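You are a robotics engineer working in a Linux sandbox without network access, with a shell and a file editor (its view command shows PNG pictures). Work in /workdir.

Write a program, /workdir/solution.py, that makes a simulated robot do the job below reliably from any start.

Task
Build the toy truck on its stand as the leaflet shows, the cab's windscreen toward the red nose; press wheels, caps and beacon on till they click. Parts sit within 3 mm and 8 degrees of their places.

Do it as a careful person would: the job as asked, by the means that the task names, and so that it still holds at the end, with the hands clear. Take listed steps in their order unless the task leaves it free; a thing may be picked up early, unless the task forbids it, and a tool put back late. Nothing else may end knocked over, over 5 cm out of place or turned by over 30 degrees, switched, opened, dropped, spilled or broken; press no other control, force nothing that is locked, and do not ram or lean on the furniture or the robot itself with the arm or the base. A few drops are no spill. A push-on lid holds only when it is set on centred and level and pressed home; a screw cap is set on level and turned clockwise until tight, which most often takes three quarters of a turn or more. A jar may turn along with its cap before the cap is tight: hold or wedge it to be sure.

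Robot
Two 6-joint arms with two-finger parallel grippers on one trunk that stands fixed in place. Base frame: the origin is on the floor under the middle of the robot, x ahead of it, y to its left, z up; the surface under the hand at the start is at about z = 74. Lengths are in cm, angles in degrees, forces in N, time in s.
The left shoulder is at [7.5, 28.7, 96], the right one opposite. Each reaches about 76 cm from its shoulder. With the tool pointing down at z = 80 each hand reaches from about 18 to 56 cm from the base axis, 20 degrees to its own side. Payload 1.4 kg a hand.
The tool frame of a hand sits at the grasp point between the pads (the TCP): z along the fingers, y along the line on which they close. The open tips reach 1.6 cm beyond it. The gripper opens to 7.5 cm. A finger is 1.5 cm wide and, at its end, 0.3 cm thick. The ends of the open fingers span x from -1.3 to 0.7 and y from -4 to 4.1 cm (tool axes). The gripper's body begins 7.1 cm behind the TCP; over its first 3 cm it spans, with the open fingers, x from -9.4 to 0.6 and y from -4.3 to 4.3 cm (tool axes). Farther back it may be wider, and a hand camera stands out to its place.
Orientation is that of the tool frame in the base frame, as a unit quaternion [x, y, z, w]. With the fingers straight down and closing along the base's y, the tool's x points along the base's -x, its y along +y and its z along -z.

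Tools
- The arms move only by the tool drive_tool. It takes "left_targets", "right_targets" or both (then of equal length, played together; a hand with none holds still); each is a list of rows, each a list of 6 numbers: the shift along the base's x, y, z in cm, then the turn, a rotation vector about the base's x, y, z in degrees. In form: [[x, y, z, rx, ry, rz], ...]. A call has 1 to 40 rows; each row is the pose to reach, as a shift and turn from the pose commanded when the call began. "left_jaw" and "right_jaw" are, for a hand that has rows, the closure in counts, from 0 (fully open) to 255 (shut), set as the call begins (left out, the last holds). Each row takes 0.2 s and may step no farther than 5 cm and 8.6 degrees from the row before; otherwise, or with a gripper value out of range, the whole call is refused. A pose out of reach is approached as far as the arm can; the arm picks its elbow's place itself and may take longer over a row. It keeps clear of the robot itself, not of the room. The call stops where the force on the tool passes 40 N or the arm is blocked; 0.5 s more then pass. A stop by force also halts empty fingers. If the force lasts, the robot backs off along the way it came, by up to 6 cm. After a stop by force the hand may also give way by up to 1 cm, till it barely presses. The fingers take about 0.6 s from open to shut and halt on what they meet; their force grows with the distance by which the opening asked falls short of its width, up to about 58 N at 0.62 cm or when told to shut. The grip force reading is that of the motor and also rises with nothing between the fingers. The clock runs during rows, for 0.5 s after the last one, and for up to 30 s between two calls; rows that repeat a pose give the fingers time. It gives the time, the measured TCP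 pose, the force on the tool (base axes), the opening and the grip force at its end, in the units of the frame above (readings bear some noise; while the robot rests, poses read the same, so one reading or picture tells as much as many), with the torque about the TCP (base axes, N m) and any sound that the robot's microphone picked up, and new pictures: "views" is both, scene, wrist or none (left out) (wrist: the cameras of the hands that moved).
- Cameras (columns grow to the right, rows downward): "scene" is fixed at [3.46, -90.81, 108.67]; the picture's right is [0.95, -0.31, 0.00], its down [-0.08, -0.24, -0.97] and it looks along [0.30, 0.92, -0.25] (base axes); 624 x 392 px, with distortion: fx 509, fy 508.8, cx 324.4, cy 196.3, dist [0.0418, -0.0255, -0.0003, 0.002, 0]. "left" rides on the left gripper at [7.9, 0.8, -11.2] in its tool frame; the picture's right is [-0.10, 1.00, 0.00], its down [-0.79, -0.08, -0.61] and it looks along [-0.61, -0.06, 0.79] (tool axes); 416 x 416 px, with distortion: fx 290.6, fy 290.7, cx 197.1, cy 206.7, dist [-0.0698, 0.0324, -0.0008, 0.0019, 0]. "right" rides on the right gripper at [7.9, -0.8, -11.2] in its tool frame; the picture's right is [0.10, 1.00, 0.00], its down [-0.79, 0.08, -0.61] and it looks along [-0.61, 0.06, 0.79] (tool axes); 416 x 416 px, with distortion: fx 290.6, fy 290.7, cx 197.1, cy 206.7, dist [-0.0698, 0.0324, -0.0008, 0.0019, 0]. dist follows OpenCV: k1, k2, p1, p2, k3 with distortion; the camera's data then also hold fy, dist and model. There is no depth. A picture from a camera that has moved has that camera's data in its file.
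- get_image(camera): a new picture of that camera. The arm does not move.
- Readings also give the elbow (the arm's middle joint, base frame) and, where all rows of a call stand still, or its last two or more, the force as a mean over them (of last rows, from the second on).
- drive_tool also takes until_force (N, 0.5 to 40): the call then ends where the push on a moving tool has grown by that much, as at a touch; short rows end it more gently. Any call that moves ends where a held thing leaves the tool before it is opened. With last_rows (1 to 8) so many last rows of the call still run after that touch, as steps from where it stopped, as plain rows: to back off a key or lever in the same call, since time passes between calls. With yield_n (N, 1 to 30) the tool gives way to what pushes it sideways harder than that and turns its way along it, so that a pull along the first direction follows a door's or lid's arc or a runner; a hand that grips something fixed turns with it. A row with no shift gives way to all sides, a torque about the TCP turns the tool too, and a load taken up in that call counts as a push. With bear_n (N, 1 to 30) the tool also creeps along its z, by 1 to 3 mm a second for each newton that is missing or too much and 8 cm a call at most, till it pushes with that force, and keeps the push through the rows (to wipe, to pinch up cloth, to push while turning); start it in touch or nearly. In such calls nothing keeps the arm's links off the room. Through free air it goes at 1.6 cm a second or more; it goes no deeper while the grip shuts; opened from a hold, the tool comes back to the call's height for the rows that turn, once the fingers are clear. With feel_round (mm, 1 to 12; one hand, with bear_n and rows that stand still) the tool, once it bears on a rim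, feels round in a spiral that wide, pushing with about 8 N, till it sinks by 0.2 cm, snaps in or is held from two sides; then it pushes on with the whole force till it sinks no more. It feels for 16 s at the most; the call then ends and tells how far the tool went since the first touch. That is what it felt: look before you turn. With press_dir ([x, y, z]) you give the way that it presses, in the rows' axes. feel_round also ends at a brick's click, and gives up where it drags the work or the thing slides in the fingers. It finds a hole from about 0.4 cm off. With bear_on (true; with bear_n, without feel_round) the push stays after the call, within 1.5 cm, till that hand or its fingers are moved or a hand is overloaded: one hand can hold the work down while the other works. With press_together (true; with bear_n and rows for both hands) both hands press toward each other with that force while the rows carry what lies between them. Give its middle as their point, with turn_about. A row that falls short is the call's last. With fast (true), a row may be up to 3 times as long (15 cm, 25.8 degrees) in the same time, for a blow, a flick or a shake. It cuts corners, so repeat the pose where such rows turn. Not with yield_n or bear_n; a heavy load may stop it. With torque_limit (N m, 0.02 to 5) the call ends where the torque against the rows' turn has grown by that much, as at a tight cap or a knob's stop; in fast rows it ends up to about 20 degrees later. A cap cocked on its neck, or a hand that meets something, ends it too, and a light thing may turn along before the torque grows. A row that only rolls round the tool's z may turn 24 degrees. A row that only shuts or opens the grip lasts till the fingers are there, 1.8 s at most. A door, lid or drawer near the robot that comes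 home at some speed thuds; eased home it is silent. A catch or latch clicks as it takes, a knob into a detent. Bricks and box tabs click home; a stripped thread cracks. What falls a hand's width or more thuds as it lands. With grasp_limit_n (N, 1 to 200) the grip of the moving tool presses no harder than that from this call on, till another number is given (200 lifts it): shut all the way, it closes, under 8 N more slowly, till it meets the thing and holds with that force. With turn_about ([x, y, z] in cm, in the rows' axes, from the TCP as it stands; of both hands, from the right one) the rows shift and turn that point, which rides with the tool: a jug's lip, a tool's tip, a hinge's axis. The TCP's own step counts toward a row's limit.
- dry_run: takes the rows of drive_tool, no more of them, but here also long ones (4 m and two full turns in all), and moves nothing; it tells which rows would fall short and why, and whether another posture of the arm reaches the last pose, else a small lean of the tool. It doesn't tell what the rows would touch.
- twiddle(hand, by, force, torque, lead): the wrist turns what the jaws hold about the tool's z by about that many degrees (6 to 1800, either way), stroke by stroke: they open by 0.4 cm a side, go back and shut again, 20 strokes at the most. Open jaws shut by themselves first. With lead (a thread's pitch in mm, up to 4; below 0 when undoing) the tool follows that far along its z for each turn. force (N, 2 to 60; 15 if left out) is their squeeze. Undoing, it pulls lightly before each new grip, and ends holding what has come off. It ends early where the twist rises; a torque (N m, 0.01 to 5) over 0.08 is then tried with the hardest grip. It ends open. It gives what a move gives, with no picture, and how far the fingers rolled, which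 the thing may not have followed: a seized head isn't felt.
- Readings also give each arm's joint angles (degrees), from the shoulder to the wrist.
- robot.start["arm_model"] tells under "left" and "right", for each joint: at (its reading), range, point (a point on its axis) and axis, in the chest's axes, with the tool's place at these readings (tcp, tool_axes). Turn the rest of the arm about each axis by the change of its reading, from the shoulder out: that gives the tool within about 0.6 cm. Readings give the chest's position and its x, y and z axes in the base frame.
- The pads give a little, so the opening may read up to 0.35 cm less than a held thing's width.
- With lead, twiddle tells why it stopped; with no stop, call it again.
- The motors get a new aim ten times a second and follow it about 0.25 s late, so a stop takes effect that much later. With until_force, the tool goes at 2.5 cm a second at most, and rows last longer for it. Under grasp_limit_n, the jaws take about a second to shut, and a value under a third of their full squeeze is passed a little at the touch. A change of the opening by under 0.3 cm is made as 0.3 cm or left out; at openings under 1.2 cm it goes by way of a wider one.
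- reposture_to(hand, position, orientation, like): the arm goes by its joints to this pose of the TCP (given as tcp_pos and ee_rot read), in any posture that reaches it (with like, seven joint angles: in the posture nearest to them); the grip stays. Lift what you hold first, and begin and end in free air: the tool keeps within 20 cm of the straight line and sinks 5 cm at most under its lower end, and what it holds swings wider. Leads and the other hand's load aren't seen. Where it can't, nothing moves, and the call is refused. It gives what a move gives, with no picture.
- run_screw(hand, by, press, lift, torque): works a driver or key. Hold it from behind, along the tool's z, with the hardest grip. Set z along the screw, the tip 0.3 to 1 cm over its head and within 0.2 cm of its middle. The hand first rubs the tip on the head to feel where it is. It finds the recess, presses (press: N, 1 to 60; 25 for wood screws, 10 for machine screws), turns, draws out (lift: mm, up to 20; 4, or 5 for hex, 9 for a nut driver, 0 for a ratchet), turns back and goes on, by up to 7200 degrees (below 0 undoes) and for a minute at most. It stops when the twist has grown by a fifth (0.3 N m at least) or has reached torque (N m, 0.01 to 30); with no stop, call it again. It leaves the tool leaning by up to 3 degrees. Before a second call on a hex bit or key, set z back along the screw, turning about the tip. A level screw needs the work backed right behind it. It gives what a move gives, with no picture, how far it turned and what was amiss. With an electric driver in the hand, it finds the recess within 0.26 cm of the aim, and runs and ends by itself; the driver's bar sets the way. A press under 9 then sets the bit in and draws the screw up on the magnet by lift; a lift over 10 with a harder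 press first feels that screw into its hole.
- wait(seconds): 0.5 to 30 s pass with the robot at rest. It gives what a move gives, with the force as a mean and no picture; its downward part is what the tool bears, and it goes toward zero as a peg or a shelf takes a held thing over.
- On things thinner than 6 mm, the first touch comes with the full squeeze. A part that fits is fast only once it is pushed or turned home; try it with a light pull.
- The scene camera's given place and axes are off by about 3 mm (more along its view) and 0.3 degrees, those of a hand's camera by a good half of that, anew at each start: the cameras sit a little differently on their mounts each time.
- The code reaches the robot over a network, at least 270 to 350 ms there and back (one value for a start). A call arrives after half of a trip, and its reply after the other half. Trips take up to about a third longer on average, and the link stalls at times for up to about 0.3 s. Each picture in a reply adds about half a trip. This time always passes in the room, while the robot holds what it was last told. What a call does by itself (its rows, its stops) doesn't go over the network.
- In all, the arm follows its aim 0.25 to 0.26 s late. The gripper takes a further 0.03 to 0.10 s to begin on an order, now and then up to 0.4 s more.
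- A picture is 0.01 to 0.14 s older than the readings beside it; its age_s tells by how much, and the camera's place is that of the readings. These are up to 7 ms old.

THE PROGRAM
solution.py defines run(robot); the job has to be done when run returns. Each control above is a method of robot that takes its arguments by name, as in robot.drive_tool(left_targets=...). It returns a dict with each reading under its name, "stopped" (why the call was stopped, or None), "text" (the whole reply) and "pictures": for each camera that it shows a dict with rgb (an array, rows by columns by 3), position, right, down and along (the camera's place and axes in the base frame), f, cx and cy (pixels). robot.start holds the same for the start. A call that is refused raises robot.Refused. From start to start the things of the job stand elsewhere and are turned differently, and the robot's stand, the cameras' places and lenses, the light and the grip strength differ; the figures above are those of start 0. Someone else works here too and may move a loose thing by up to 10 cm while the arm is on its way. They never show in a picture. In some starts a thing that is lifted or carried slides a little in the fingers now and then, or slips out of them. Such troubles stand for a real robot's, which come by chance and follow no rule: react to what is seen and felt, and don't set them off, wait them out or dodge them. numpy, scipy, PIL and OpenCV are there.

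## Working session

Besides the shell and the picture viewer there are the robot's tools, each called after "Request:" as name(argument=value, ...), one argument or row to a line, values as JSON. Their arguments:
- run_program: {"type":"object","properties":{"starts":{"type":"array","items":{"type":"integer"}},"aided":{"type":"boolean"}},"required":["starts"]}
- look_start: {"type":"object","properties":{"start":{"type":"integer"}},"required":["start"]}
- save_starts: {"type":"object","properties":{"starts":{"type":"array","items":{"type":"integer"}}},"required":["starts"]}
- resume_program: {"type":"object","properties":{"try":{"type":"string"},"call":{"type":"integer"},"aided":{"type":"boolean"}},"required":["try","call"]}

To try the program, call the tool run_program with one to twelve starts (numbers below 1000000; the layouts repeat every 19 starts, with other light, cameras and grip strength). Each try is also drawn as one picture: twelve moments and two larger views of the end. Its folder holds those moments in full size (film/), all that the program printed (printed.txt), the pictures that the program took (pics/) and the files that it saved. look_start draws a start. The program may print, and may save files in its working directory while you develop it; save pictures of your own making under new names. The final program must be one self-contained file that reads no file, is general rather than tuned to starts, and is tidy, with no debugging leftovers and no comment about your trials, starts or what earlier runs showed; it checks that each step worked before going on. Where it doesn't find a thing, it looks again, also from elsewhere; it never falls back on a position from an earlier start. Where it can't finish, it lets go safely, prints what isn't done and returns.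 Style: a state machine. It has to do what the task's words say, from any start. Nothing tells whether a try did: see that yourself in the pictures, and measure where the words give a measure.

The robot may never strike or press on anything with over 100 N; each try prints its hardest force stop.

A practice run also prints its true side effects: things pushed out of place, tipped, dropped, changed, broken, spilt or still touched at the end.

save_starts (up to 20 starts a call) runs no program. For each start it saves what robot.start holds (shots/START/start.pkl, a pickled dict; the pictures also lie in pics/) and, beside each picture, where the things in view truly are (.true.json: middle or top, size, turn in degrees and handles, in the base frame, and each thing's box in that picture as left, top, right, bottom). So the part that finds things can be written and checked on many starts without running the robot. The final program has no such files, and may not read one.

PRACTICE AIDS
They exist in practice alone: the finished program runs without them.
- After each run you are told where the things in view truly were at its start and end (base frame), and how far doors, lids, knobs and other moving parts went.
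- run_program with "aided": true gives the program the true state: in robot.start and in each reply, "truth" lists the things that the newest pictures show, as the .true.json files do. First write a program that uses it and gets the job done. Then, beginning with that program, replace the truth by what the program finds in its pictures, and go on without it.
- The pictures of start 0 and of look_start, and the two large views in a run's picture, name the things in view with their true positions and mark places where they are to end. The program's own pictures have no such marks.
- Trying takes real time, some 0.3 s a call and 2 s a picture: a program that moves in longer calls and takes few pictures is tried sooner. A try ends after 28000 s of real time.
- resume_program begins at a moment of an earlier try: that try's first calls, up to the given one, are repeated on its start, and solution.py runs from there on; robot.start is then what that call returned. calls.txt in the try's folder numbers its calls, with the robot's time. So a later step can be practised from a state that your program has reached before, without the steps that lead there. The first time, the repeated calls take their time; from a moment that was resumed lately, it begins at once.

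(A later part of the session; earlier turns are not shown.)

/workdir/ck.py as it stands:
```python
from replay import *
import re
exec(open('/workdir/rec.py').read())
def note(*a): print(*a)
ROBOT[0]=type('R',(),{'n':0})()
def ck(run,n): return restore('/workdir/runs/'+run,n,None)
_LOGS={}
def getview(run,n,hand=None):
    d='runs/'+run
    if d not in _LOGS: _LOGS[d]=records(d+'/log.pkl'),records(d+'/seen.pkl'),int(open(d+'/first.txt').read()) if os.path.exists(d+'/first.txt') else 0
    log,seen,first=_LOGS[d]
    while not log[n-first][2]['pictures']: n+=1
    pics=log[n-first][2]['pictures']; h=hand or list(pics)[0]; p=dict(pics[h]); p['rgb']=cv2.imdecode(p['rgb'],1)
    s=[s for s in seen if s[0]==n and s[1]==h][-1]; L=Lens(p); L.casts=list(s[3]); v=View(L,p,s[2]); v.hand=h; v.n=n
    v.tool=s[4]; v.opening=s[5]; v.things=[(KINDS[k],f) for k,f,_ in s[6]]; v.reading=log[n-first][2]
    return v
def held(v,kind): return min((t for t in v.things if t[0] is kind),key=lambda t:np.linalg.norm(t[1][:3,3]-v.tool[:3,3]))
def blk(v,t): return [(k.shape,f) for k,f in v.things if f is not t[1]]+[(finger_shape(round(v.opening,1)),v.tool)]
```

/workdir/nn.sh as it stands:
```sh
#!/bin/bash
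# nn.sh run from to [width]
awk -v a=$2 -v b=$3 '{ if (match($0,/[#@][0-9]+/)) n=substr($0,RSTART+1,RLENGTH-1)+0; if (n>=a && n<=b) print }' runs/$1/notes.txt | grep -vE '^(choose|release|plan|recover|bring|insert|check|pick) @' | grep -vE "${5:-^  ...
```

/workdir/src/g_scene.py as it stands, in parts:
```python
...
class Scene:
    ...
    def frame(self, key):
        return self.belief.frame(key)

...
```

```bash
cd /workdir; cat src/b_shapes.py; sed -n 95,300p src/d_vision.py
```

```text
# ---------------------------------------------------------------- shapes

COLOURS = ['any', 'mat', 'wood', 'red', 'orange', 'yellow', 'blue', 'green', 'white', 'bright', 'grey', 'black']


class Solid:
    """A convex prism: an outline in x and y that runs from low to high in z.

    high may give a height for each corner, which makes the top slope.
    """

    def __init__(self, outline, low, high, colour, top=None, smooth=False, frame=None, taper=1.0):
        outline = np.asarray(outline, float)
        middle = outline.mean(axis=0)
        count = len(outline)
        frame = np.eye(4) if frame is None else frame
        lower = np.c_[outline, np.full(count, low)]
        upper = np.c_[middle + (outline - middle) * taper, np.broadcast_to(high, count)]
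        self.corners = apply(frame, np.r_[lower, upper])
        lower, upper = self.corners[:count], self.corners[count:]
        sides = unit(np.cross(np.roll(lower, -1, axis=0) - lower, upper - lower))
        roof = unit(np.cross(upper[1] - upper[0], upper[2] - upper[0]))
        normals = np.r_[sides, [-frame[:3, 2], roof]]
        anchors = np.r_[lower, [lower[0], upper[0]]]
        self.planes = np.c_[normals, -(normals * anchors).sum(axis=1)]
        self.colours = [colour] * (count + 1) + [top or colour]
        self.edges = []
        for i in range(count):
            j = (i + 1) % count
            self.edges += [(lower[i], lower[j], i, count, True), (upper[j], upper[i], i, count + 1, True),
                           (lower[j], upper[j], i, j, not smooth)]

    def top(self, frame, x, y, grow):
        """The height of the solid at this pose over each point of the floor; 0 beside it."""
        normals = self.planes[:, :3] @ frame[:3, :3].T
        offsets = self.planes[:, 3] - normals @ frame[:3, 3] - grow * np.hypot(normals[:, 0], normals[:, 1])
        rise = np.where(np.abs(normals[:, 2]) < 1e-4, 1e-4, normals[:, 2])
        heights = -(x[..., None] * normals[:, 0] + y[..., None] * normals[:, 1] + offsets) / rise
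        top, bottom = heights[..., rise > 0].min(axis=-1), heights[..., rise < 0].max(axis=-1)
        return np.where(top >= bottom, top, 0)


def rectangle(x_low, x_high, y_low, y_high):
    (x0, x1), (y0, y1) = sorted((x_low, x_high)), sorted((y_low, y_high))
    return np.array([[x0, y0], [x1, y0], [x1, y1], [x0, y1]], float)


def circle(radius, x=0.0, y=0.0, count=24):
    angles = (np.arange(count) + 0.5) * 2 * np.pi / count
    reach = radius * (1 + (np.pi / count) ** 2 / 3)
    return np.c_[x + reach * np.cos(angles), y + reach * np.sin(angles)]


def box(x_low, x_high, y_low, y_high, z_low, z_high, colour, **options):
    return Solid(rectangle(x_low, x_high, y_low, y_high), z_low, z_high, colour, **options)


def cylinder(radius, low, high, colour, x=0.0, y=0.0, count=24, **options):
    return Solid(circle(radius, x, y, count), low, high, colour, smooth=True, **options)


def fence(x_low, x_high, y_low, y_high, wall, height, colour):
    """Four low walls whose outer faces form the given rectangle."""
    (x0, x1), (y0, y1) = sorted((x_low, x_high)), sorted((y_low, y_high))
    return [box(x0, x1, y0, y0 + wall, 0, height, colour), box(x0, x1, y1 - wall, y1, 0, height, colour),
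            box(x0, x0 + wall, y0, y1, 0, height, colour), box(x1 - wall, x1, y0, y1, 0, height, colour)]


def patch(outline, height, colour, ground, frame=None):
    """A flat mark of one colour on a face of another."""
    frame = np.eye(4) if frame is None else frame
    return apply(frame, np.c_[outline, np.full(len(outline), height)]), frame[:3, 2], colour, ground


class Shape:
    """A rigid thing of solids and marks, with points along the edges that a camera can find.

    Each point has a tangent and, for the faces to its left and right, a normal and a colour.
    Solids given as plain take up room and hide things, but their edges are not sought.
    """

    def __init__(self, solids, marks=(), plain=(), step=0.2, creases=True):
        self.solids = list(solids) + list(plain)
        self.corners = np.concatenate([solid.corners for solid in self.solids])
        self.planes = np.concatenate([solid.planes for solid in self.solids])
        self.first_plane = np.cumsum([0] + [len(solid.planes) for solid in self.solids[:-1]])
        self.middle, self.half = (self.corners.min(axis=0) + self.corners.max(axis=0)) / 2, np.ptp(self.corners, axis=0) / 2
        self.radius = np.linalg.norm(self.corners - self.middle, axis=1).max()
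        lines = [(a, b, solid.planes[left, :3], solid.planes[right, :3], solid.colours[left],
                  solid.colours[right], sharp and (creases or solid.colours[left] != solid.colours[right]))
                 for solid in solids for a, b, left, right, sharp in solid.edges]
        solid_lines = len(lines)
        for outline, normal, colour, ground in marks:
            lines += [(a, b, normal, normal, colour, ground, True)
                      for a, b in zip(outline, np.roll(outline, -1, axis=0))]
        rows = []
        for index, (a, b, left, right, left_colour, right_colour, sharp) in enumerate(lines):
            length = np.linalg.norm(b - a)
            count = max(1, int(round(length / step)))
            for share in (np.arange(count) + 0.5) / count:
                rows.append([*(a + share * (b - a)), *((b - a) / length), *left, *right,
                             COLOURS.index(left_colour), COLOURS.index(right_colour), sharp,
                             length / count / step, index >= solid_lines])
        rows = self.without_seams(np.array(rows, float).reshape(-1, 17))
        self.points, self.tangents, self.left, self.right = (rows[:, i:i + 3] for i in (0, 3, 6, 9))
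        self.colours = rows[:, 12:14].astype(int)
        self.sharp = rows[:, 14] > 0
        self.weights = np.minimum(rows[:, 15], 1)
        self.telling = rows[:, 16] > 0
        cloud = np.r_[self.corners, self.points]
        self.cloud = cloud[np.unique(np.round(cloud / 0.22), axis=0, return_index=True)[1]]

    def without_seams(self, rows):
        """Drops edge points that are buried or lie in a plain joint; a half buried edge becomes a flat line."""
        points, tangents, marked = rows[:, :3], rows[:, 3:6], rows[:, 16] > 0
        bare, flush = [], []
        colours = np.array([COLOURS.index(solid.colours[0]) for solid in self.solids])
        for normals, sense in ((rows[:, 6:9], 1), (rows[:, 9:12], -1)):
            inward = 0.03 * sense * np.cross(normals, tangents)
            bare.append(self.distance(points + inward + 0.01 * normals) > 0)
            beyond = self.distances(points - inward - 0.01 * normals)
            flush.append((beyond.min(axis=1) < 0) & (colours[beyond.argmin(axis=1)] == rows[:, 12])
                         & (self.distance(points - inward + 0.01 * normals) > 0))
        seam = ((bare[0] & flush[0]) | (bare[1] & flush[1])) & (bare[0] != bare[1])
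        only_left, only_right = bare[0] & ~bare[1] & ~marked, bare[1] & ~bare[0] & ~marked
        rows[only_left, 9:12], rows[only_left, 13] = rows[only_left, 6:9], 0
        rows[only_right, 6:9], rows[only_right, 12] = rows[only_right, 9:12], 0
        return rows[(bare[0] | bare[1]) & (marked | ~seam)]

    def hides(self, eye, points, grow=0.0, short=0.06):
        """Which of the points (own frame) lie in or behind this shape, seen from the eye."""
        start = self.planes[:, :3] @ eye + self.planes[:, 3] - grow
        rays = points - eye
        rate = rays @ self.planes[:, :3].T
        crossing = -start / np.where(np.abs(rate) < 1e-9, 1e-9, rate)
        entry = np.maximum.reduceat(np.where(rate < 0, crossing, 0), self.first_plane, axis=1)
        leave = np.minimum.reduceat(np.where(rate >= 0, crossing, 9), self.first_plane, axis=1)
        limit = 1 - short / np.linalg.norm(rays, axis=1)
        return (entry < np.minimum(leave, limit[:, None])).any(axis=1)

    def distances(self, points):
        """A lower bound of each point's distance from each solid, negative inside it."""
        return np.maximum.reduceat(points @ self.planes[:, :3].T + self.planes[:, 3], self.first_plane, axis=1)

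    def distance(self, points):
        return self.distances(points).min(axis=1)

    def near(self, points, margin):
        """Those of the points that lie within a margin of the shape's bounding box."""
        return points[(np.abs(points - self.middle) < self.half + margin).all(axis=1)]
        seen = ((pixels >= 0) & (pixels < self.lens.size)).all(axis=1)
        seen &= (points - self.camera[:3, 3]) @ self.camera[:3, 2] > 1
        seen[seen] = self.lens.inside[pixels[seen, 1], pixels[seen, 0]]
        eye = self.camera[:3, 3]
        rays = unit(points - eye)
        for shape, frame in others:
            to_middle = apply(frame, shape.middle) - eye
            near = seen & (to_middle @ to_middle - (rays @ to_middle) ** 2 < (shape.radius + 0.2) ** 2)
            if near.any():
                back = inverse(frame)
                seen[near] = ~shape.hides(apply(back, eye), apply(back, points[near]), grow=0.05, short=0.2)
        return seen


def sample(image, pixels):
    return cv2.remap(image, pixels[..., 0].astype(np.float32), pixels[..., 1].astype(np.float32),
                     cv2.INTER_LINEAR, borderMode=cv2.BORDER_REPLICATE)


class Edges:
    """The edge points of a shape that a view should show, and what it shows across each of them."""

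    STEP = 0.5

    def __init__(self, view, shape, frame, reach, others=()):
        self.view = view
        eye = apply(inverse(frame), view.camera[:3, 3])
        sight = eye - shape.points
        left, right = (sight * shape.left).sum(axis=1) > 0, (sight * shape.right).sum(axis=1) > 0
        index = np.flatnonzero((left != right) | (left & shape.sharp))
        index = index[view.sees(apply(frame, shape.points[index]), others)]
        if len(index):
            index = index[~shape.hides(eye, shape.points[index], grow=-0.01)]
        self.points, self.weights = shape.points[index], shape.weights[index]
        if not len(index):
            return
        self.pixels = view.project(apply(frame, self.points))
        along = view.project(apply(frame, self.points + 0.01 * shape.tangents[index])) - self.pixels
        along = unit(along)
        rightward = np.c_[-along[:, 1], along[:, 0]]
        left, right = left[index], right[index]
        self.normals = np.where(left[:, None], rightward, -rightward)
        inner = np.where(left, shape.colours[index, 0], shape.colours[index, 1])
        outer = np.where(left & right, shape.colours[index, 1], -1)
        beside = view.rays(self.pixels + 1.5 * self.normals) @ frame[:3, :3]
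        before_own = outer < 0
        before_own[before_own] = shape.hides(eye, eye + 200 * beside[before_own])
        outer[before_own] = 0
        self.telling = np.where((outer < 0) & (inner > 0) | shape.telling[index], 1.0, 0.1) * self.weights
        self.telling[inner == COLOURS.index('black')] *= 0.35
        self.along, self.inner, self.outer = along, inner, outer
        if reach:
            self.scan(reach)

    def best_shifts(self, radius, count=1):
        """The shifts (px) of all points together at which the colours beside them suit best."""
        chosen = np.flatnonzero((self.inner > 0) & (self.telling > 0.5 * self.weights))
        chosen = chosen[::max(1, len(chosen) // 250)]
        if not len(chosen):
            return np.zeros((1, 2))
        steps = np.arange(-int(radius / 2), int(radius / 2) + 1) * 2
        shifts = np.stack(np.meshgrid(steps, steps), axis=-1).reshape(-1, 2)
        shares = []
        for side in (-2.5, 2.5):
            pixels = np.round(self.pixels[chosen] + side * self.normals[chosen]).astype(int) + shifts[:, None]
            pixels = pixels.clip(0, np.array(self.view.lens.size) - 1)
            shares.append(self.view.shares[pixels[..., 1], pixels[..., 0], self.inner[chosen]])
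        scores = (shares[0] * (1 - shares[1])) @ self.weights[chosen] * (1 - 0.1 * (shifts ** 2).sum(axis=1) / radius ** 2)
        best = []
        for _ in range(count):
            best.append(shifts[scores.argmax()])
            scores[np.linalg.norm(shifts - best[-1], axis=1) < 7] = -1
        return np.array(best)

    def scan(self, reach):
        """Finds the colour steps across each point and rates how well they suit its faces."""
        along, inner, outer = self.along, self.inner, self.outer
        pad = 5
        steps = np.arange(-int(reach / self.STEP) - pad, int(reach / self.STEP) + pad + 1) * self.STEP
        line = self.pixels[:, None] + steps[None, :, None] * self.normals[:, None]
        rgb = sum(sample(self.view.rgb, line + k * along[:, None]) for k in (-1, 0, 1)) / 3
        change = rgb[:, 4:] + rgb[:, 3:-1] - rgb[:, 1:-3] - rgb[:, :-4]
        level = cv2.blur(rgb.mean(axis=2), (13, 1))[:, 2:-2] + 25
        grey = change.mean(axis=2)
        strength = np.sqrt(0.5 * grey ** 2 + 1.5 * ((change - grey[..., None]) ** 2).sum(axis=2))
        before, here, after = (strength[:, pad - 2 + k:strength.shape[1] - pad + 2 + k] for k in (-1, 0, 1))
        bend = np.minimum(before - 2 * here + after, -1e-6)
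        self.offsets = steps[pad:-pad] + self.STEP * np.clip(0.5 * (before - after) / bend, -0.5, 0.5)
        contrast = here / level[:, pad - 2:level.shape[1] - pad + 2]
        column, row = np.moveaxis(np.round(line).astype(int).clip(0, np.array(self.view.lens.size) - 1), -1, 0)
        own, other = (self.view.shares[row, column, colour[:, None]] for colour in (inner, np.maximum(outer, 0)))
        middle = rgb.shape[1] // 2
        self.telling = self.telling * (0.15 + 0.85 * ramp(rgb[:, middle - 5:middle + 6].max(axis=(1, 2)), 35, 75))
        count = here.shape[1]
        within = np.maximum(own[:, :count], own[:, 2:count + 2])
        beyond = np.where((outer < 0)[:, None], 1 - 0.85 * np.minimum(own[:, -count:], own[:, -count - 2:-2]),
                          np.maximum(other[:, -count:], other[:, -count - 2:-2]))
        beyond = np.where(((inner == 0) & (outer < 0))[:, None], 1, beyond)
        self.steps = ((here >= before) & (here > after)) * ramp(contrast, 0.05, 0.3)
        self.ratings = self.steps * (0.15 + 0.85 * within * beyond)

    def found(self, frame):
        """Per point: how clear a step, of whatever colours, lies within a pixel of it."""
        moved = ((self.view.project(apply(frame, self.points)) - self.pixels) * self.normals).sum(axis=1)
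        return (np.minimum(2 * self.steps, 1) * ramp(np.abs(self.offsets - moved[:, None]), 1.1, 0.6)).max(axis=1)

    def match(self, frame, width):
        """Per point: how far the best step lies from it (px), its rating, and the gain of a twist."""
        world = apply(frame, self.points)
        moved = ((self.view.project(world) - self.pixels) * self.normals).sum(axis=1)
        gaps = self.offsets - moved[:, None]
        ratings = self.ratings / (1 + (gaps / width) ** 2) ** 2
        best = np.arange(len(gaps)), ratings.argmax(axis=1)
        local = apply(inverse(self.view.camera), world)
        depth = local[:, 2:]
        slope = np.c_[self.normals, -(self.normals * local[:, :2]).sum(axis=1, keepdims=True) / depth]
        slope = (self.view.lens.f * slope / depth) @ self.view.camera[:3, :3].T
        return gaps[best], ratings[best], np.c_[slope, np.cross(world - frame[:3, 3], slope)]


class Lines(Edges):
    """The stretches of the mat's grid that a view should show, and the bright ridges across each of them."""

    def __init__(self, view, grid, frame, reach, others=()):
        self.view = view
        ends = view.project(apply(frame, grid.spots[:, [0, -1]]))
        normals = unit((ends[:, 1] - ends[:, 0])[:, ::-1] * [-1, 1])
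        beside = view.project(apply(frame, grid.points + np.cross(EZ, grid.tangents))) - ends.mean(axis=1)
        telling = ramp(np.abs((beside * normals).sum(axis=1)), 5, 11) * ramp(np.linalg.norm(ends[:, 1] - ends[:, 0], axis=1), 4, 20)
        index = np.flatnonzero((telling > 0.15) & view.sees(apply(frame, grid.points)))
        index = index[view.sees(apply(frame, grid.spots[index, ::8].reshape(-1, 3)), others).reshape(-1, 3).all(axis=1)]
        if len(index):
            index = index[sample(view.bare, view.project(apply(frame, grid.spots[index]))).min(axis=1) > 0.5]
        self.points, self.spots, self.lengthwise = grid.points[index], grid.spots[index], grid.tangents[index, 0] > 0
        self.trace, self.normals, self.telling = view.project(apply(frame, self.spots)), normals[index], telling[index]
        self.pixels, self.weights = self.trace[:, 8], 6 * self.telling
        if reach and len(index):
            self.scan(reach)

    def ridges(self, pixels):
        """The mean ridge along each stretch, for pixels by stretch, spot and step."""
        return sample(self.view.ridges, pixels.reshape(len(pixels), -1, 2)).reshape(pixels.shape[:3]).mean(axis=1)

    def nearest_shift(self, frame):
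        """The shift of the grid in its plane, by half a square at most, that lays it on the ridges."""
        shift, steps = np.zeros(3), np.linspace(-1, 1, 51)
        for across, chosen in ((EX, ~self.lengthwise), (EY, self.lengthwise)):
            if chosen.any():
                spots = apply(frame, self.spots[chosen][:, :, None] + steps[:, None] * across)
                profile = self.telling[chosen] @ self.ridges(self.view.project(spots)).clip(0, 0.03) ** 2
                shift += across * steps[cv2.GaussianBlur(profile[None], (0, 1), 2.5).argmax()]
        return shift

    def contrast(self):
        """How far the ridges on the lines stand out from the grain beside them, for the fainter way of lines."""
        profiles = self.ridges(self.trace[:, :, None] + np.array([0, -6, -4, 4, 6])[:, None] * self.normals[:, None, None])
        ways = [way for way in (self.lengthwise, ~self.lengthwise) if way.sum() > 3]
        ridge = min((np.average(profiles[way, 0].clip(-0.03, 0.03), weights=self.telling[way]) for way in ways), default=0)
        return ridge / (1.5 * np.median(np.abs(profiles[:, 1:])))

    def scan(self, reach):
        steps = np.arange(-int(reach / self.STEP) - 1, int(reach / self.STEP) + 2) * self.STEP
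        profiles = self.ridges(self.trace[:, :, None] + steps[:, None] * self.normals[:, None, None])
        before, here, after = profiles[:, :-2], profiles[:, 1:-1], profiles[:, 2:]
        bend = np.minimum(before - 2 * here + after, -1e-9)
        self.offsets = steps[1:-1] + self.STEP * np.clip(0.5 * (before - after) / bend, -0.5, 0.5)
        self.steps = self.ratings = ((here >= before) & (here > after)) * ramp(here, 0.004, 0.016) * ramp(here, 0.16, 0.1)


def scanner(shape):
    return Lines if shape is GRID else Edges


class Fit:
    """The pose of a shape that best suits the edges in some views and a prior guess.

    quality is the share of the expected edge that was found with its colours, and support its amount;
    match is the share that was found with any colours.
    """

    NOISE = 1.0

    def __init__(self, shape, guess, covariance, views, others=(), widths=(6, 3, 1.5, 0.8), start=None):
        self.frame = guess if start is None else start
        prior = np.linalg.inv(covariance)
        self.information = np.zeros((6, 6))
        self.quality = self.match = self.support = self.expected = 0.0
        for width in widths:
            scans = [scanner(shape)(view, shape, self.frame, 2 * width + 1.5, others) for view in views]
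            scans = [scan for scan in scans if len(scan.points)]
            if not scans:
                break
            for _ in range(4):
                gaps, ratings, gains = (np.concatenate(part) for part in
                                        zip(*(scan.match(self.frame, width) for scan in scans)))
                shares = np.concatenate([scan.weights for scan in scans])
                weights = shares * ratings / (self.NOISE ** 2 + 0.25 * width ** 2)
                self.information = gains.T @ (gains * weights[:, None])
                pull = gains.T @ (weights * gaps) + prior @ twist_between(self.frame, guess)
                self.frame = twisted(self.frame, np.linalg.solve(self.information + prior, pull))
            telling = np.concatenate([scan.telling for scan in scans])
            self.support, self.expected = (telling * ratings).sum(), telling.sum()
            self.quality = self.support / self.expected
            self.match = telling @ np.concatenate([scan.found(self.frame) for scan in scans]) / self.expected
        self.covariance = np.linalg.inv(self.information + prior)
        change = twist_between(guess, self.frame)
```

```bash
cd /workdir; export OMP_NUM_THREADS=1 OPENBLAS_NUM_THREADS=1; python3 tab.py wheel 020_start6 | cut -c1-200; grep -n SETBACK runs/020_start6/notes.txt | head -3; n=$(grep SETBACK runs/020_start6/notes.txt | head -1 | sed -E 's/.*@([0-9]+).*/\1/'); ./nn.sh 020_start6 $((n-22)) $((n+10)) 190 '^$'
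```

```text
020_6 @170 whe l 4.2 z0.2,0.0 to48,13 pecks 1 0.03,0.03>-0.05,0.06|0.42 sits0.16/0.8; snap; sits0.01/0.6
020_6 @202 whe l 4.2 z0.2,-0.0 to48,0 pecks 1 0.03,0.02>-0.00,0.03|0.53 sits0.20/0.0; @224 squeeze: did not click; sits0.20/0.0; @236 squeeze: did not click
320:  SETBACK @224 squeeze: the wheel did not click
338:  SETBACK @236 squeeze: the wheel did not click
356:  SETBACK @249 squeeze: the wheel did not click
 #202 l cha:45,71/13/4 sta:50,81/7/0 mot:66,86/28/2 whe:47,76/13/1 whe:78,96/49/2
 move wheel left w 4.2 cost 0.8 z [-0. 0.18 -0.98] [0.18 -0. -0.98] from [49.9 33.2 77.2] to [48.3 0.3 78.1] seat
 #203 l whe:74,94/42/0 whe:68,90/28/1 whe:66,87/22/0
 #204 l whe:68,95/37/0 whe:73,91/23/1 whe:75,89/14/0
 I jaws #206 4.07 58.8 
 #207 l whe:67,90/29/0 whe:77,96/21/1 whe:86,94/12/0
 #208 l whe:59,83/28/1 whe:71,94/28/0 whe:69,87/23/0
 #209 l cha:59,87/62/10 sta:65,84/19/1 mot:61,91/35/1 mot:66,92/9/1 mot:84,97/38/1 mot:72,93/44/2 whe:69,86/17/3 whe:49,67/22/1 dec:48,79/50/1 cab:53,60/50/4 bat:45,85/20/0 spa:87,100/59/0
 #210 l cha:54,84/38/2 sta:69,92/13/1 mot:49,90/19/0 mot:72,95/29/1 mot:69,83/5/0! whe:71,90/6/1 whe:51,84/15/0 dec:40,71/37/2 cab:52,59/44/1 bat:38,82/7/0 spa:86,100/31/0
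 #211 l cha:56,88/37/1 sta:68,90/11/1 mot:52,91/20/0 mot:66,98/27/1 whe:67,80/6/1 whe:54,84/15/0 dec:51,71/40/2 cab:51,59/42/1 bat:36,92/7/0 spa:87,99/30/0
 I mouth wheel #211 off [0.03 0.02 1.26] ang 0.4 F [-3. 1. 4.] w 4.07 
 #212 l cha:57,87/30/0 sta:68,87/11/1 mot:49,88/18/0 mot:69,93/26/1 whe:74,93/5/1! whe:47,71/17/0 dec:45,76/40/1 cab:52,59/40/1 bat:37,88/7/0 spa:88,100/45/0
 I adv #212 off [-0. 0.03 0.53] ang 0.4 F [-2. -0. 5.] w 4.07 
 #213 l cha:64,88/35/1 sta:65,90/13/1 mot:48,83/18/0 mot:73,95/27/1 mot:82,99/7/0 whe:49,70/19/0 dec:47,62/40/0 cab:53,59/40/1 bat:35,87/7/0 spa:87,100/54/0
 I adv #213 off [-0.02 0.06 0.28] ang 0.9 F [-3. 1. 6.] w 4.07 
 I in #213 off [-0.02 0.06 0.28] ang 0.9 F [-3. 1. 6.] w 4.07 
 #215 l cha:60,91/99/2 sta:49,88/22/1 mot:68,88/37/0 mot:81,93/44/3 mot:84,96/43/0 mot:83,96/51/1 whe:69,87/14/1 whe:3,21/1/0! dec:43,51/27/0 cab:54,61/52/1 bat:44,79/20/0 spa:87,100/65/0
 I verdict #215 wheel None 0.41457787
 #216 l cha:53,85/81/1 sta:62,84/39/1 mot:41,90/14/1 mot:48,85/24/1 mot:47,77/28/1 whe:72,90/29/1 whe:2,13/0/1! dec:53,64/55/6
 I verdict #216 wheel None 0.35355547
 #217 l cha:53,84/82/0 sta:58,82/37/1 mot:46,91/16/1 mot:50,88/24/1 mot:49,75/29/0 whe:76,90/31/0 whe:2,17/1/1! dec:62,81/65/5
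 I verdict #217 wheel None 0.3507223
 #218 l cha:54,85/76/0 sta:57,83/37/1 mot:46,85/15/1 mot:48,84/23/2 mot:53,78/32/0 whe:68,86/28/0 whe:1,10/0/2! dec:62,81/65/3 cab:34,53/3/0!
 I verdict #218 wheel None 0.35278034
 I sits wheel #218 off [-0. -0. 0.2] ang 0.0 F [-2. 0. 2.] w 4.75 
squeeze @218 wheel left
 #219 l cha:60,89/97/1 sta:62,94/30/0 mot:55,82/60/1 mot:55,74/47/0 whe:1,5/0/0! dec:76,88/76/2 cab:48,82/72/2 spa:83,99/46/0 cap:67,98/33/0
 #220 l cha:59,86/80/1 sta:54,70/24/1 mot:55,82/55/1 mot:53,71/45/1 whe:2,11/0/1! dec:75,90/72/2 cab:54,83/81/1 spa:94,100/24/0
 I jaws #222 3.08 59.2 
 #224 l cha:58,83/86/7 sta:77,100/24/1 mot:54,74/58/2 mot:55,75/47/4 whe:2,10/1/0! dec:75,89/75/2 cab:49,87/100/1 spa:83,96/48/0 cap:61,87/27/0
 SETBACK @224 squeeze: the wheel did not click
 #227 l cha:51,79/103/2 sta:65,84/38/1 mot:71,86/35/0 mot:59,83/36/1 mot:61,87/45/0 mot:67,88/40/1 whe:3,17/1/1! dec:59,80/83/2
 I verdict #227 wheel None 0.42922696
 #228 l cha:53,80/102/1 sta:66,84/39/0 mot:71,87/33/1 mot:60,83/37/1 mot:62,84/45/0 mot:62,87/42/1 whe:2,13/0/1! dec:60,81/84/1
 I verdict #228 wheel None 0.40725672
 #229 l cha:54,81/103/1 sta:64,83/39/1 mot:69,87/32/0 mot:57,83/35/0 mot:62,85/45/0 mot:62,87/41/1 whe:74,98/6/0 whe:2,16/1/3! dec:60,81/84/1
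 I verdict #229 wheel None 0.41022986
 #230 l cha:54,80/103/0 sta:62,82/40/1 mot:70,85/32/0 mot:57,81/36/0 mot:60,85/44/0 mot:63,86/42/1 whe:70,98/6/0 whe:2,17/1/3! dec:61,81/85/1
 I verdict #230 wheel None 0.40485215
 I sits wheel #230 off [-0. -0. 0.2] ang 0.0 F [-1. -0. 1.] w 4.99 
squeeze @230 wheel left
 #231 l cha:57,85/92/1 sta:75,93/24/0 mot:53,80/57/1 mot:58,80/48/1 whe:3,11/2/1! dec:76,91/78/2 cab:56,87/112/1 spa:82,96/56/0 cap:78,99/22/0
 #232 l cha:48,77/71/1 sta:64,86/21/1 mot:50,75/49/1 mot:56,75/45/0 whe:3,17/1/0! dec:74,94/73/2 cab:51,87/98/0 spa:83,98/32/0
 I jaws #234 3.08 58.8 
```

```bash
cd /workdir; export OMP_NUM_THREADS=1 OPENBLAS_NUM_THREADS=1; python3 show.py 020_start6 3 1.7 90,60,340,310 +211 +212 +213 212 213 215
```

```text
(no output)
```

View /workdir/v/a.png

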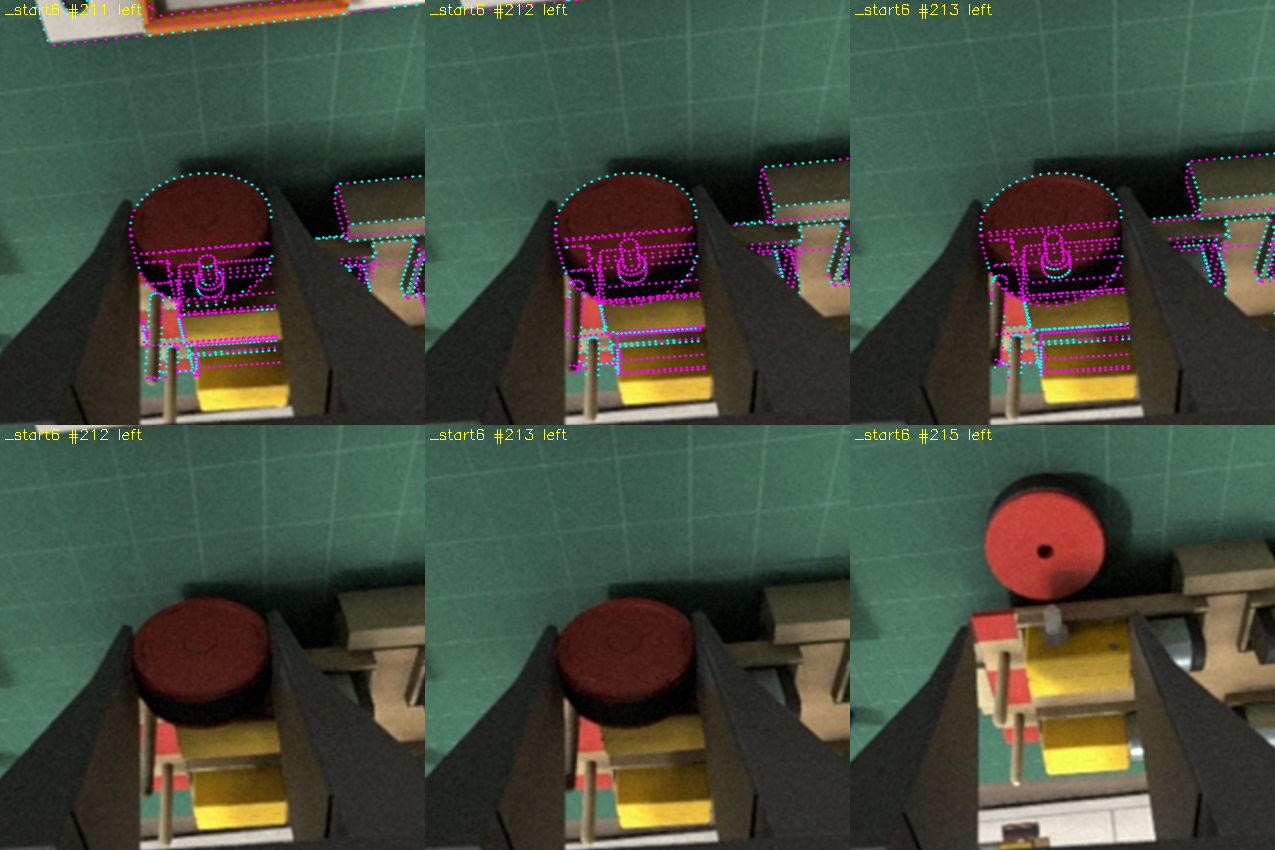

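```bash
cd /workdir; export OMP_NUM_THREADS=1 OPENBLAS_NUM_THREADS=1; python3 tab.py cap 020_start10 | cut -c1-200; grep -n SETBACK runs/020_start10/notes.txt | head -5; n=$(grep "SETBACK.*click" runs/020_start10/notes.txt | head -1 | sed -E 's/.*@([0-9]+).*/\1/'); ./nn.sh 020_start10 $((n-28)) $((n+4)) 190 '^$' | sed -E 's/(sta|mot|whe|spa|dec):[^ ]* ?//g'
```

```text
020_10 @416 cap r 1.3 z0.0,-0.0 to45,-17 pecks 0  @423 insert: reach that far
020_10 @428 cap r 1.3 z0.1,-0.1 to41,0 pecks 1 -0.02,0.06>0.03,0.00|0.29 snap; snap; sits-0.00/0.2
020_10 @445 cap r 1.3 z-0.0,-0.0 to45,-17 pecks 1 -0.00,0.06>-0.02,0.00|0.36 snap; snap; sits-0.01/0.3
020_10 @461 cap r 1.3 z0.1,0.8 to41,-16 pecks 3 0.01,-0.03>-0.18,0.03|0.85 0.00,-0.06>0.15,0.10|0.20 sits0.20/0.0; @494 press: did not click; sits0.20/0.0; @502 press: did not click
500:  SETBACK @352 insert: the right hand cannot reach that far
617:  SETBACK @423 insert: the right hand cannot reach that far
731:  SETBACK @494 press: the cap did not click
744:  SETBACK @502 press: the cap did not click
757:  SETBACK @510 press: the cap did not click
 #466 r NOGRID cap:17,29/3/2!
 #467 r NOGRID cap:24,40/9/0! cap:22,96/5/0!
 #468 r cha:23,60/26/1! cap:33,59/23/1!
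 relocate #468 cap cha:23,60/26/1! cap:
 #469 r cha:16,42/16/0! 
 #470 r cha:14,37/13/1! c
 #471 r cha:16,41/15/0! c
 I mouth cap #471 off [0.01 -0.03 1.1] ang 0.0 F [-0. -0. 1.] w 1.14 
 #472 r cha:20,43/18/0! c
 I adv #472 off [-0.18 0.03 0.85] ang 1.7 F [-1. -2. 4.] w 1.14 
 I adv #473 off [0.11 -0.11 1.18] ang 0.6 F [-1. 0. -1.] w 1.14 
 #474 r cha:21,40/20/0! c
 #475 r cha:15,45/15/1! c
 #476 r cha:14,40/13/0! c
 #477 r cha:17,41/17/0! 
 I mouth cap #477 off [0.01 -0.01 1.23] ang 0.3 F [0. 1. 1.] w 1.14 
 #478 r cha:20,50/18/0! c
 I adv #478 off [-0.23 0.02 0.86] ang 2.1 F [-1. -0. 4.] w 1.14 
 I adv #479 off [0.11 -0.09 0.97] ang 1.0 F [-0. 1. -1.] w 1.14 
 #480 r cha:48,73/22/2 cap:2,7/1/0! cap:65,96/18/0
 #481 r cha:27,43/16/1! cap:1,5/0/
 I mouth cap #481 off [0. -0.06 0.99] ang 0.4 F [1. -0. 2.] w 1.14 
 #482 r cha:26,44/16/0! cap:4,10/2
 I adv #482 off [0.15 0.1 0.2] ang 1.9 F [-0. -0. 1.] w 1.14 
 #483 r cha:25,44/18/0! cap:4,11/2/
 I adv #483 off [0.08 0.09 0.12] ang 0.5 F [1. 3. 1.] w 1.14 
 I push #484 None [-0. -0. -18.] [0.08 -0.23 -0.03] 
 I push #485 None [-0. -0. -28.] [-0.02 -0.14 0.] 
 I in #485 off [0.14 -0.09 0.1] ang 0.0 F [0. 1. -1.] w 1.14 
 #487 r cha:13,25/15/0! cap:4,8/2/0! cap:
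 I verdict #487 cap True 0.32025427
 I sits cap #487 off [-0. 0. 0.2] ang 0.0 F [1. 1. -1.] w 1.84 
press @487 cap right
 #488 r cha:3,12/1/1! cap:21
 #489 r cha:3,12/1/2! cap:0,0/0/0! cap:17,28/10/9! cab:64
 I push #492 None [-0. -0. -18.] [-0.13 -0.18 -0.32] 
 I push #493 None [-0. -0. -28.] [-0.08 -0.27 -0.3] 
 #494 r cha:6,34/5/1! cap:0,0/0/0! cap:22,29/14/7! cab:5
 SETBACK @494 press: the cap did not click
 #495 r cha:11,34/12/2! cap:6
 I verdict #495 cap True 0.55712044
 I sits cap #495 off [-0. 0. 0.2] ang 0.0 F [1. -2. -0.] w 0.00 
press @495 cap right
 #496 r cha:3,9/1/0! cap:27,37/11/14! cap:
 #497 r cha:4,11/2/0! cap:0,1/0/0! cap:22,36/13/7! cab:67,82/
```

```bash
cd /workdir; export OMP_NUM_THREADS=1 OPENBLAS_NUM_THREADS=1; python3 show.py 020_start10 4 1.3 90,60,340,310 +466 +471 472 +480 +482 482 +487 487 +489 489 +495 495
```

```text
(no output)
```

View /workdir/v/a.png

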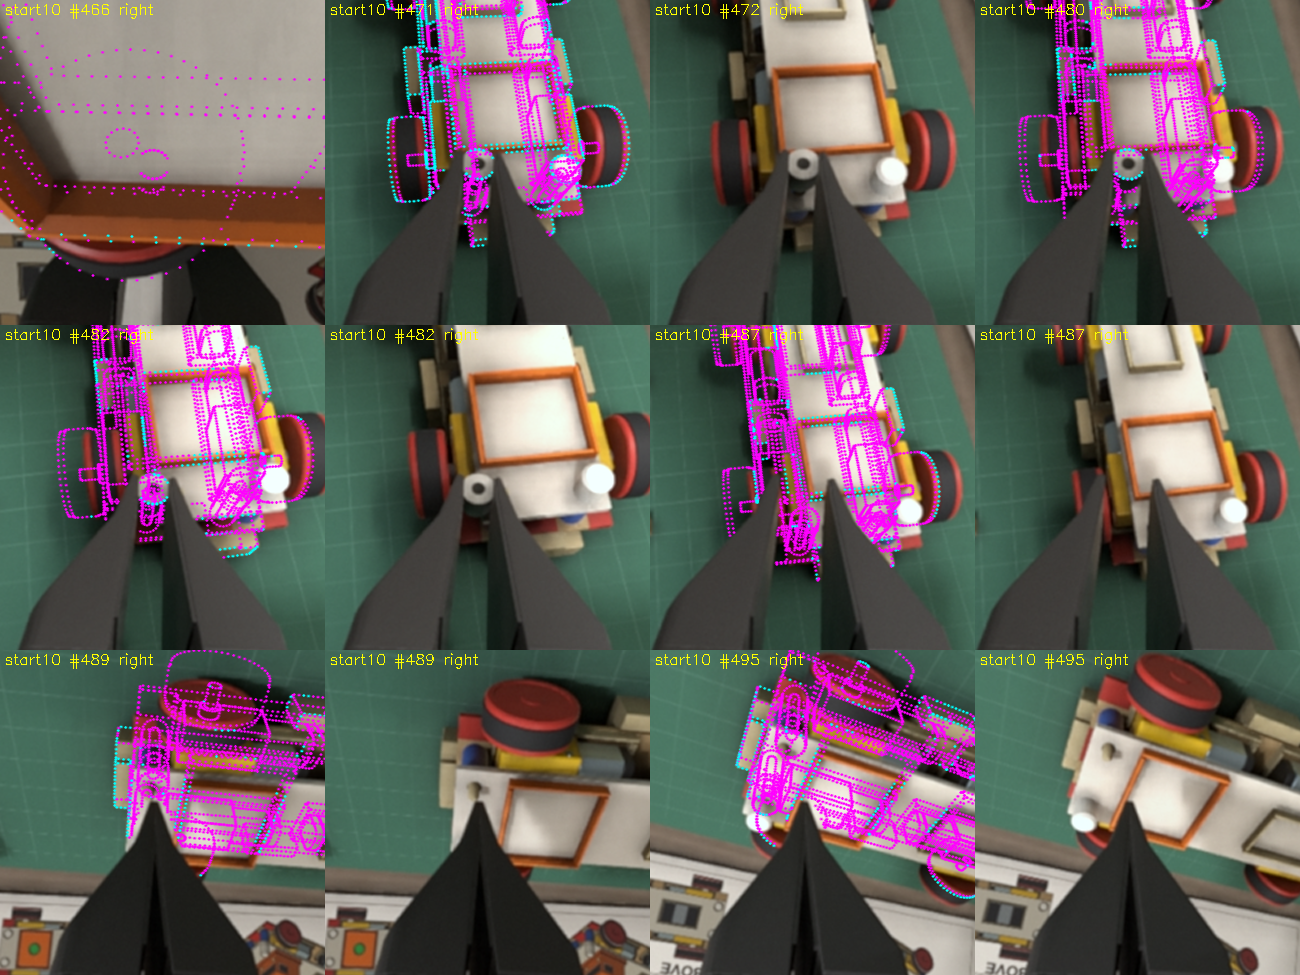

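```bash
cd /workdir; export OMP_NUM_THREADS=1 OPENBLAS_NUM_THREADS=1; ./nn.sh 020_start10 457 467 150 '^$' | sed -E 's/(sta|mot|whe|spa|dec):[^ ]* ?//g'; cat > t63.py <<'E'
from ck import *
import sys
run,n=sys.argv[1],int(sys.argv[2])
job,st=ck(run,n); t=job.thing; print(st,t,t.ends_known,job.scene.frame(t).round(2))
E
python3 t63.py 020_start10 459;python3 t63.py 020_start10 461;  python3 show.py 020_start10 3 1 - +460 +461 +462 460 461 462
```

```text
 #457 r cha:52,77/29/0 cap:13,88
 I adv #457 off [-0.06 0. 0.19] ang 0.2 F [1. 1. 1.] w 1.19 
 I push #458 None [-0. -0. -18.] [0.02 -0.02 -0.06] heard: snap
 I in #458 off [0.02 0.02 0.04] ang 0.2 F [1. -4. -1.] w 1.19 heard: snap
 #460 r cha:44,66/31/0 
 I verdict #460 cap True 0.914591
 I sits cap #460 off [-0.01 -0.01 -0.01] ang 0.3 F [1. -2. -2.] w 1.89 
study @460 cap right
 #461 r cap:38,76/26/0
 move cap right w 1.3 cost 6.2 z [0.49 -0.07 -0.87] [0.15 0.85 -0.5] from [54.8 -14.6 74.6] to [40.8 -16.5 80.7] seat
 #462 r NOGRID cap:29,52/13/3!
 #463 r NOGRID cap:25,31/7/3!
 I jaws #465 1.14 53.4 
 #466 r NOGRID cap:17,29/3/2!
 #467 r NOGRID cap:24,40/9/0! cap:22,96/5/0!
pick cap True [[ -0.14  -0.    -0.99  54.81]
 [ -0.99  -0.02   0.14 -14.56]
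 [ -0.02   1.     0.    74.63]
 [  0.     0.     0.     1.  ]]Traceback (most recent call last):
  File "/workdir/t63.py", line 4, in <module>
    job,st=ck(run,n); t=job.thing; print(st,t,t.ends_known,job.scene.frame(t).round(2))
           ~~^^^^^^^
  File "/workdir/ck.py", line 6, in ck
    def ck(run,n): return restore('/workdir/runs/'+run,n,None)
                          ~~~~~~~^^^^^^^^^^^^^^^^^^^^^^^^^^^^^
  File "<string>", line 45, in restore
FileNotFoundError: [Errno 2] No such file or directory: '/workdir/runs/020_start10/ck/459.pkl'
```

View /workdir/v/a.png

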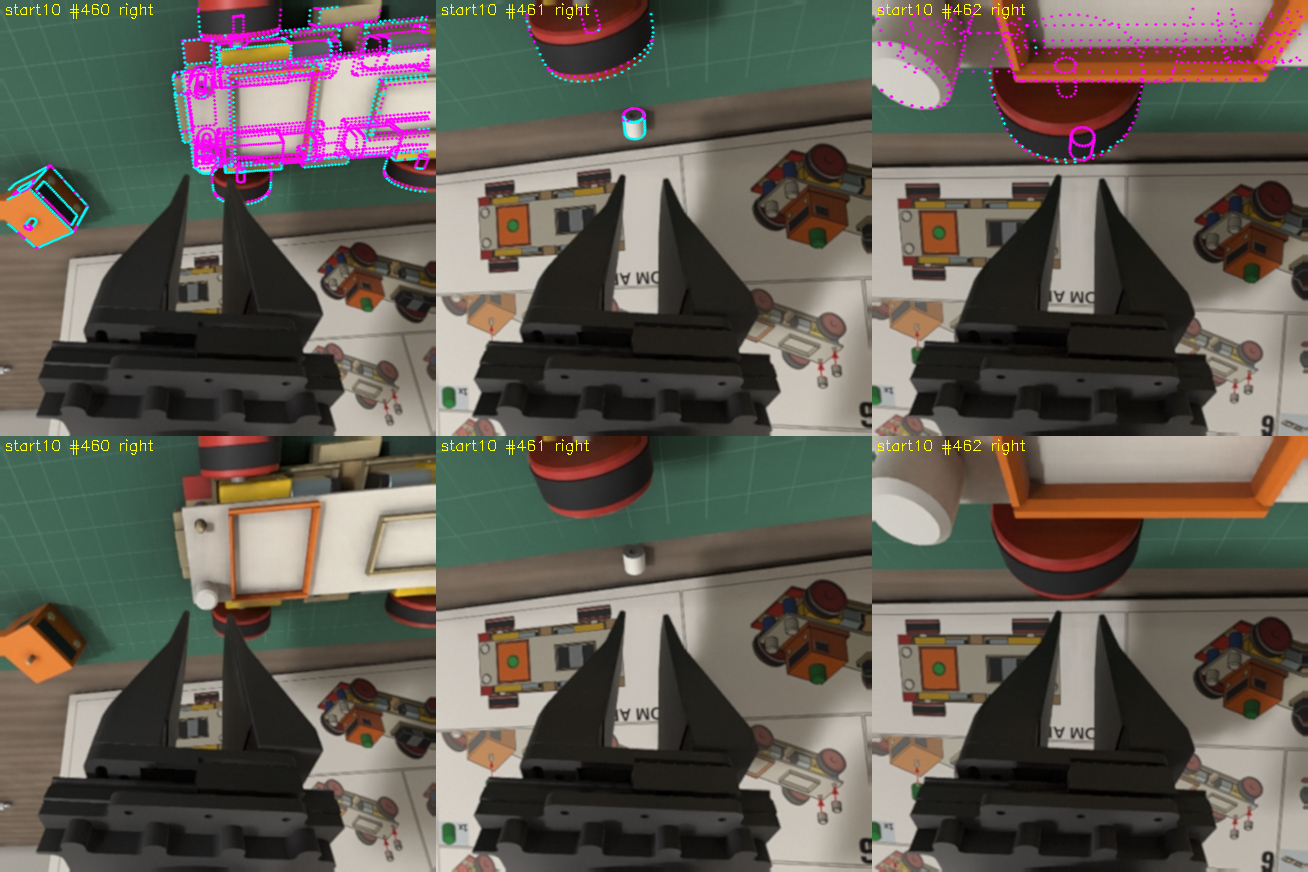

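```bash
cd /workdir; export OMP_NUM_THREADS=1 OPENBLAS_NUM_THREADS=1; python3 tab.py all 020_start9 | cut -c1-220 | head -24; grep SETBACK runs/020_start9/notes.txt | cut -c1-100 | head -20; grep SETBACK runs/020_start18/notes.txt | head; tail -3 runs/020_start18/notes.txt | cut -c1-200
```

```text
020_9 @42 mot l 1.86 z-0.0,-0.3 to56,2 pecks 1 0.01,0.04>-0.04,-0.01|0.27 sits-0.01/
020_9 @71 mot l 1.86 z-0.0,-0.2 to56,10 pecks 1 -0.06,-0.03>-0.05,-0.06|0.23 sits-0.00/
020_9 @87 mot l 6.3 z0.7,0.1 rest pecks 0  @95 put_down: of the fingers
020_9 @122 mot l 1.86 z0.1,-0.3 to61,10 pecks 2 -0.05,-0.03>0.03,0.09|0.40 -0.02,-0.08>-0.02,-0.10|0.21 sits-0.00/
020_9 @171 mot l 1.86 z0.1,-0.4 to61,2 pecks 1 -0.00,0.04>-0.00,-0.08|0.19 sits-0.01/
020_9 @197 whe l 4.2 z0.2,0.0 to53,12 pecks 2 0.02,0.01>-0.04,0.12|0.79 -0.02,0.03>0.00,0.00|0.31 sits0.21/0.8; snap; sits0.02/0.2
020_9 @233 whe l 4.2 z0.3,-0.2 to53,0 pecks 2 -0.00,0.02>0.00,-0.07|0.65 -0.06,-0.00>0.03,-0.00|0.43 sits0.21/2.5; snap; sits0.01/0.3
020_9 @270 whe l 4.2 z0.4,-0.2 to63,13 pecks 1 -0.09,0.01>0.02,-0.05|0.48 sits0.18/1.1; snap; sits0.01/0.3
020_9 @309 whe r 4.2 z0.6,0.4 to63,0 pecks 0  @323 insert: with its place
020_9 @329 whe r 4.2 z0.6,0.4 to63,-0 pecks 1 -0.03,-0.04>0.10,-0.15|0.68 @343 insert: left its place
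020_9 @349 whe r 4.2 z0.7,0.2 to63,0 pecks 0  @356 bring: left its place
020_9 @362 whe r 4.2 z0.7,0.2 to63,-0 pecks 0  @371 insert: reach that far
020_9 @377 whe r 4.2 z0.5,0.7 to63,-0 pecks 0  @384 insert: reach that far
020_9 @390 whe r 4.2 z0.6,0.4 to63,-0 pecks 1 0.07,0.05>0.16,0.01|0.76 @406 insert: left its place
020_9 @412 whe r 4.2 z0.6,0.4 to63,0 pecks 0  @419 bring: left its place
020_9 @425 whe r 4.2 z0.6,0.4 to63,0 pecks 0  @432 bring: left its place
020_9 @438 whe r 4.2 z0.7,0.2 to63,0 pecks 0  @445 bring: left its place
  SETBACK @95 put_down: the motor slipped out of the fingers
  SETBACK @323 insert: the wheel does not line up with its place
  SETBACK @343 insert: the motor may have left its place
  SETBACK @356 bring: the motor may have left its place
  SETBACK @371 insert: the right hand cannot reach that far
  SETBACK @384 insert: the right hand cannot reach that far
  SETBACK @406 insert: the motor may have left its place
  SETBACK @419 bring: the motor may have left its place
  SETBACK @432 bring: the motor may have left its place
  SETBACK @445 bring: the motor may have left its place
  #308 r NOGRID 
choose @308 motor right
finish @308 motor right
```

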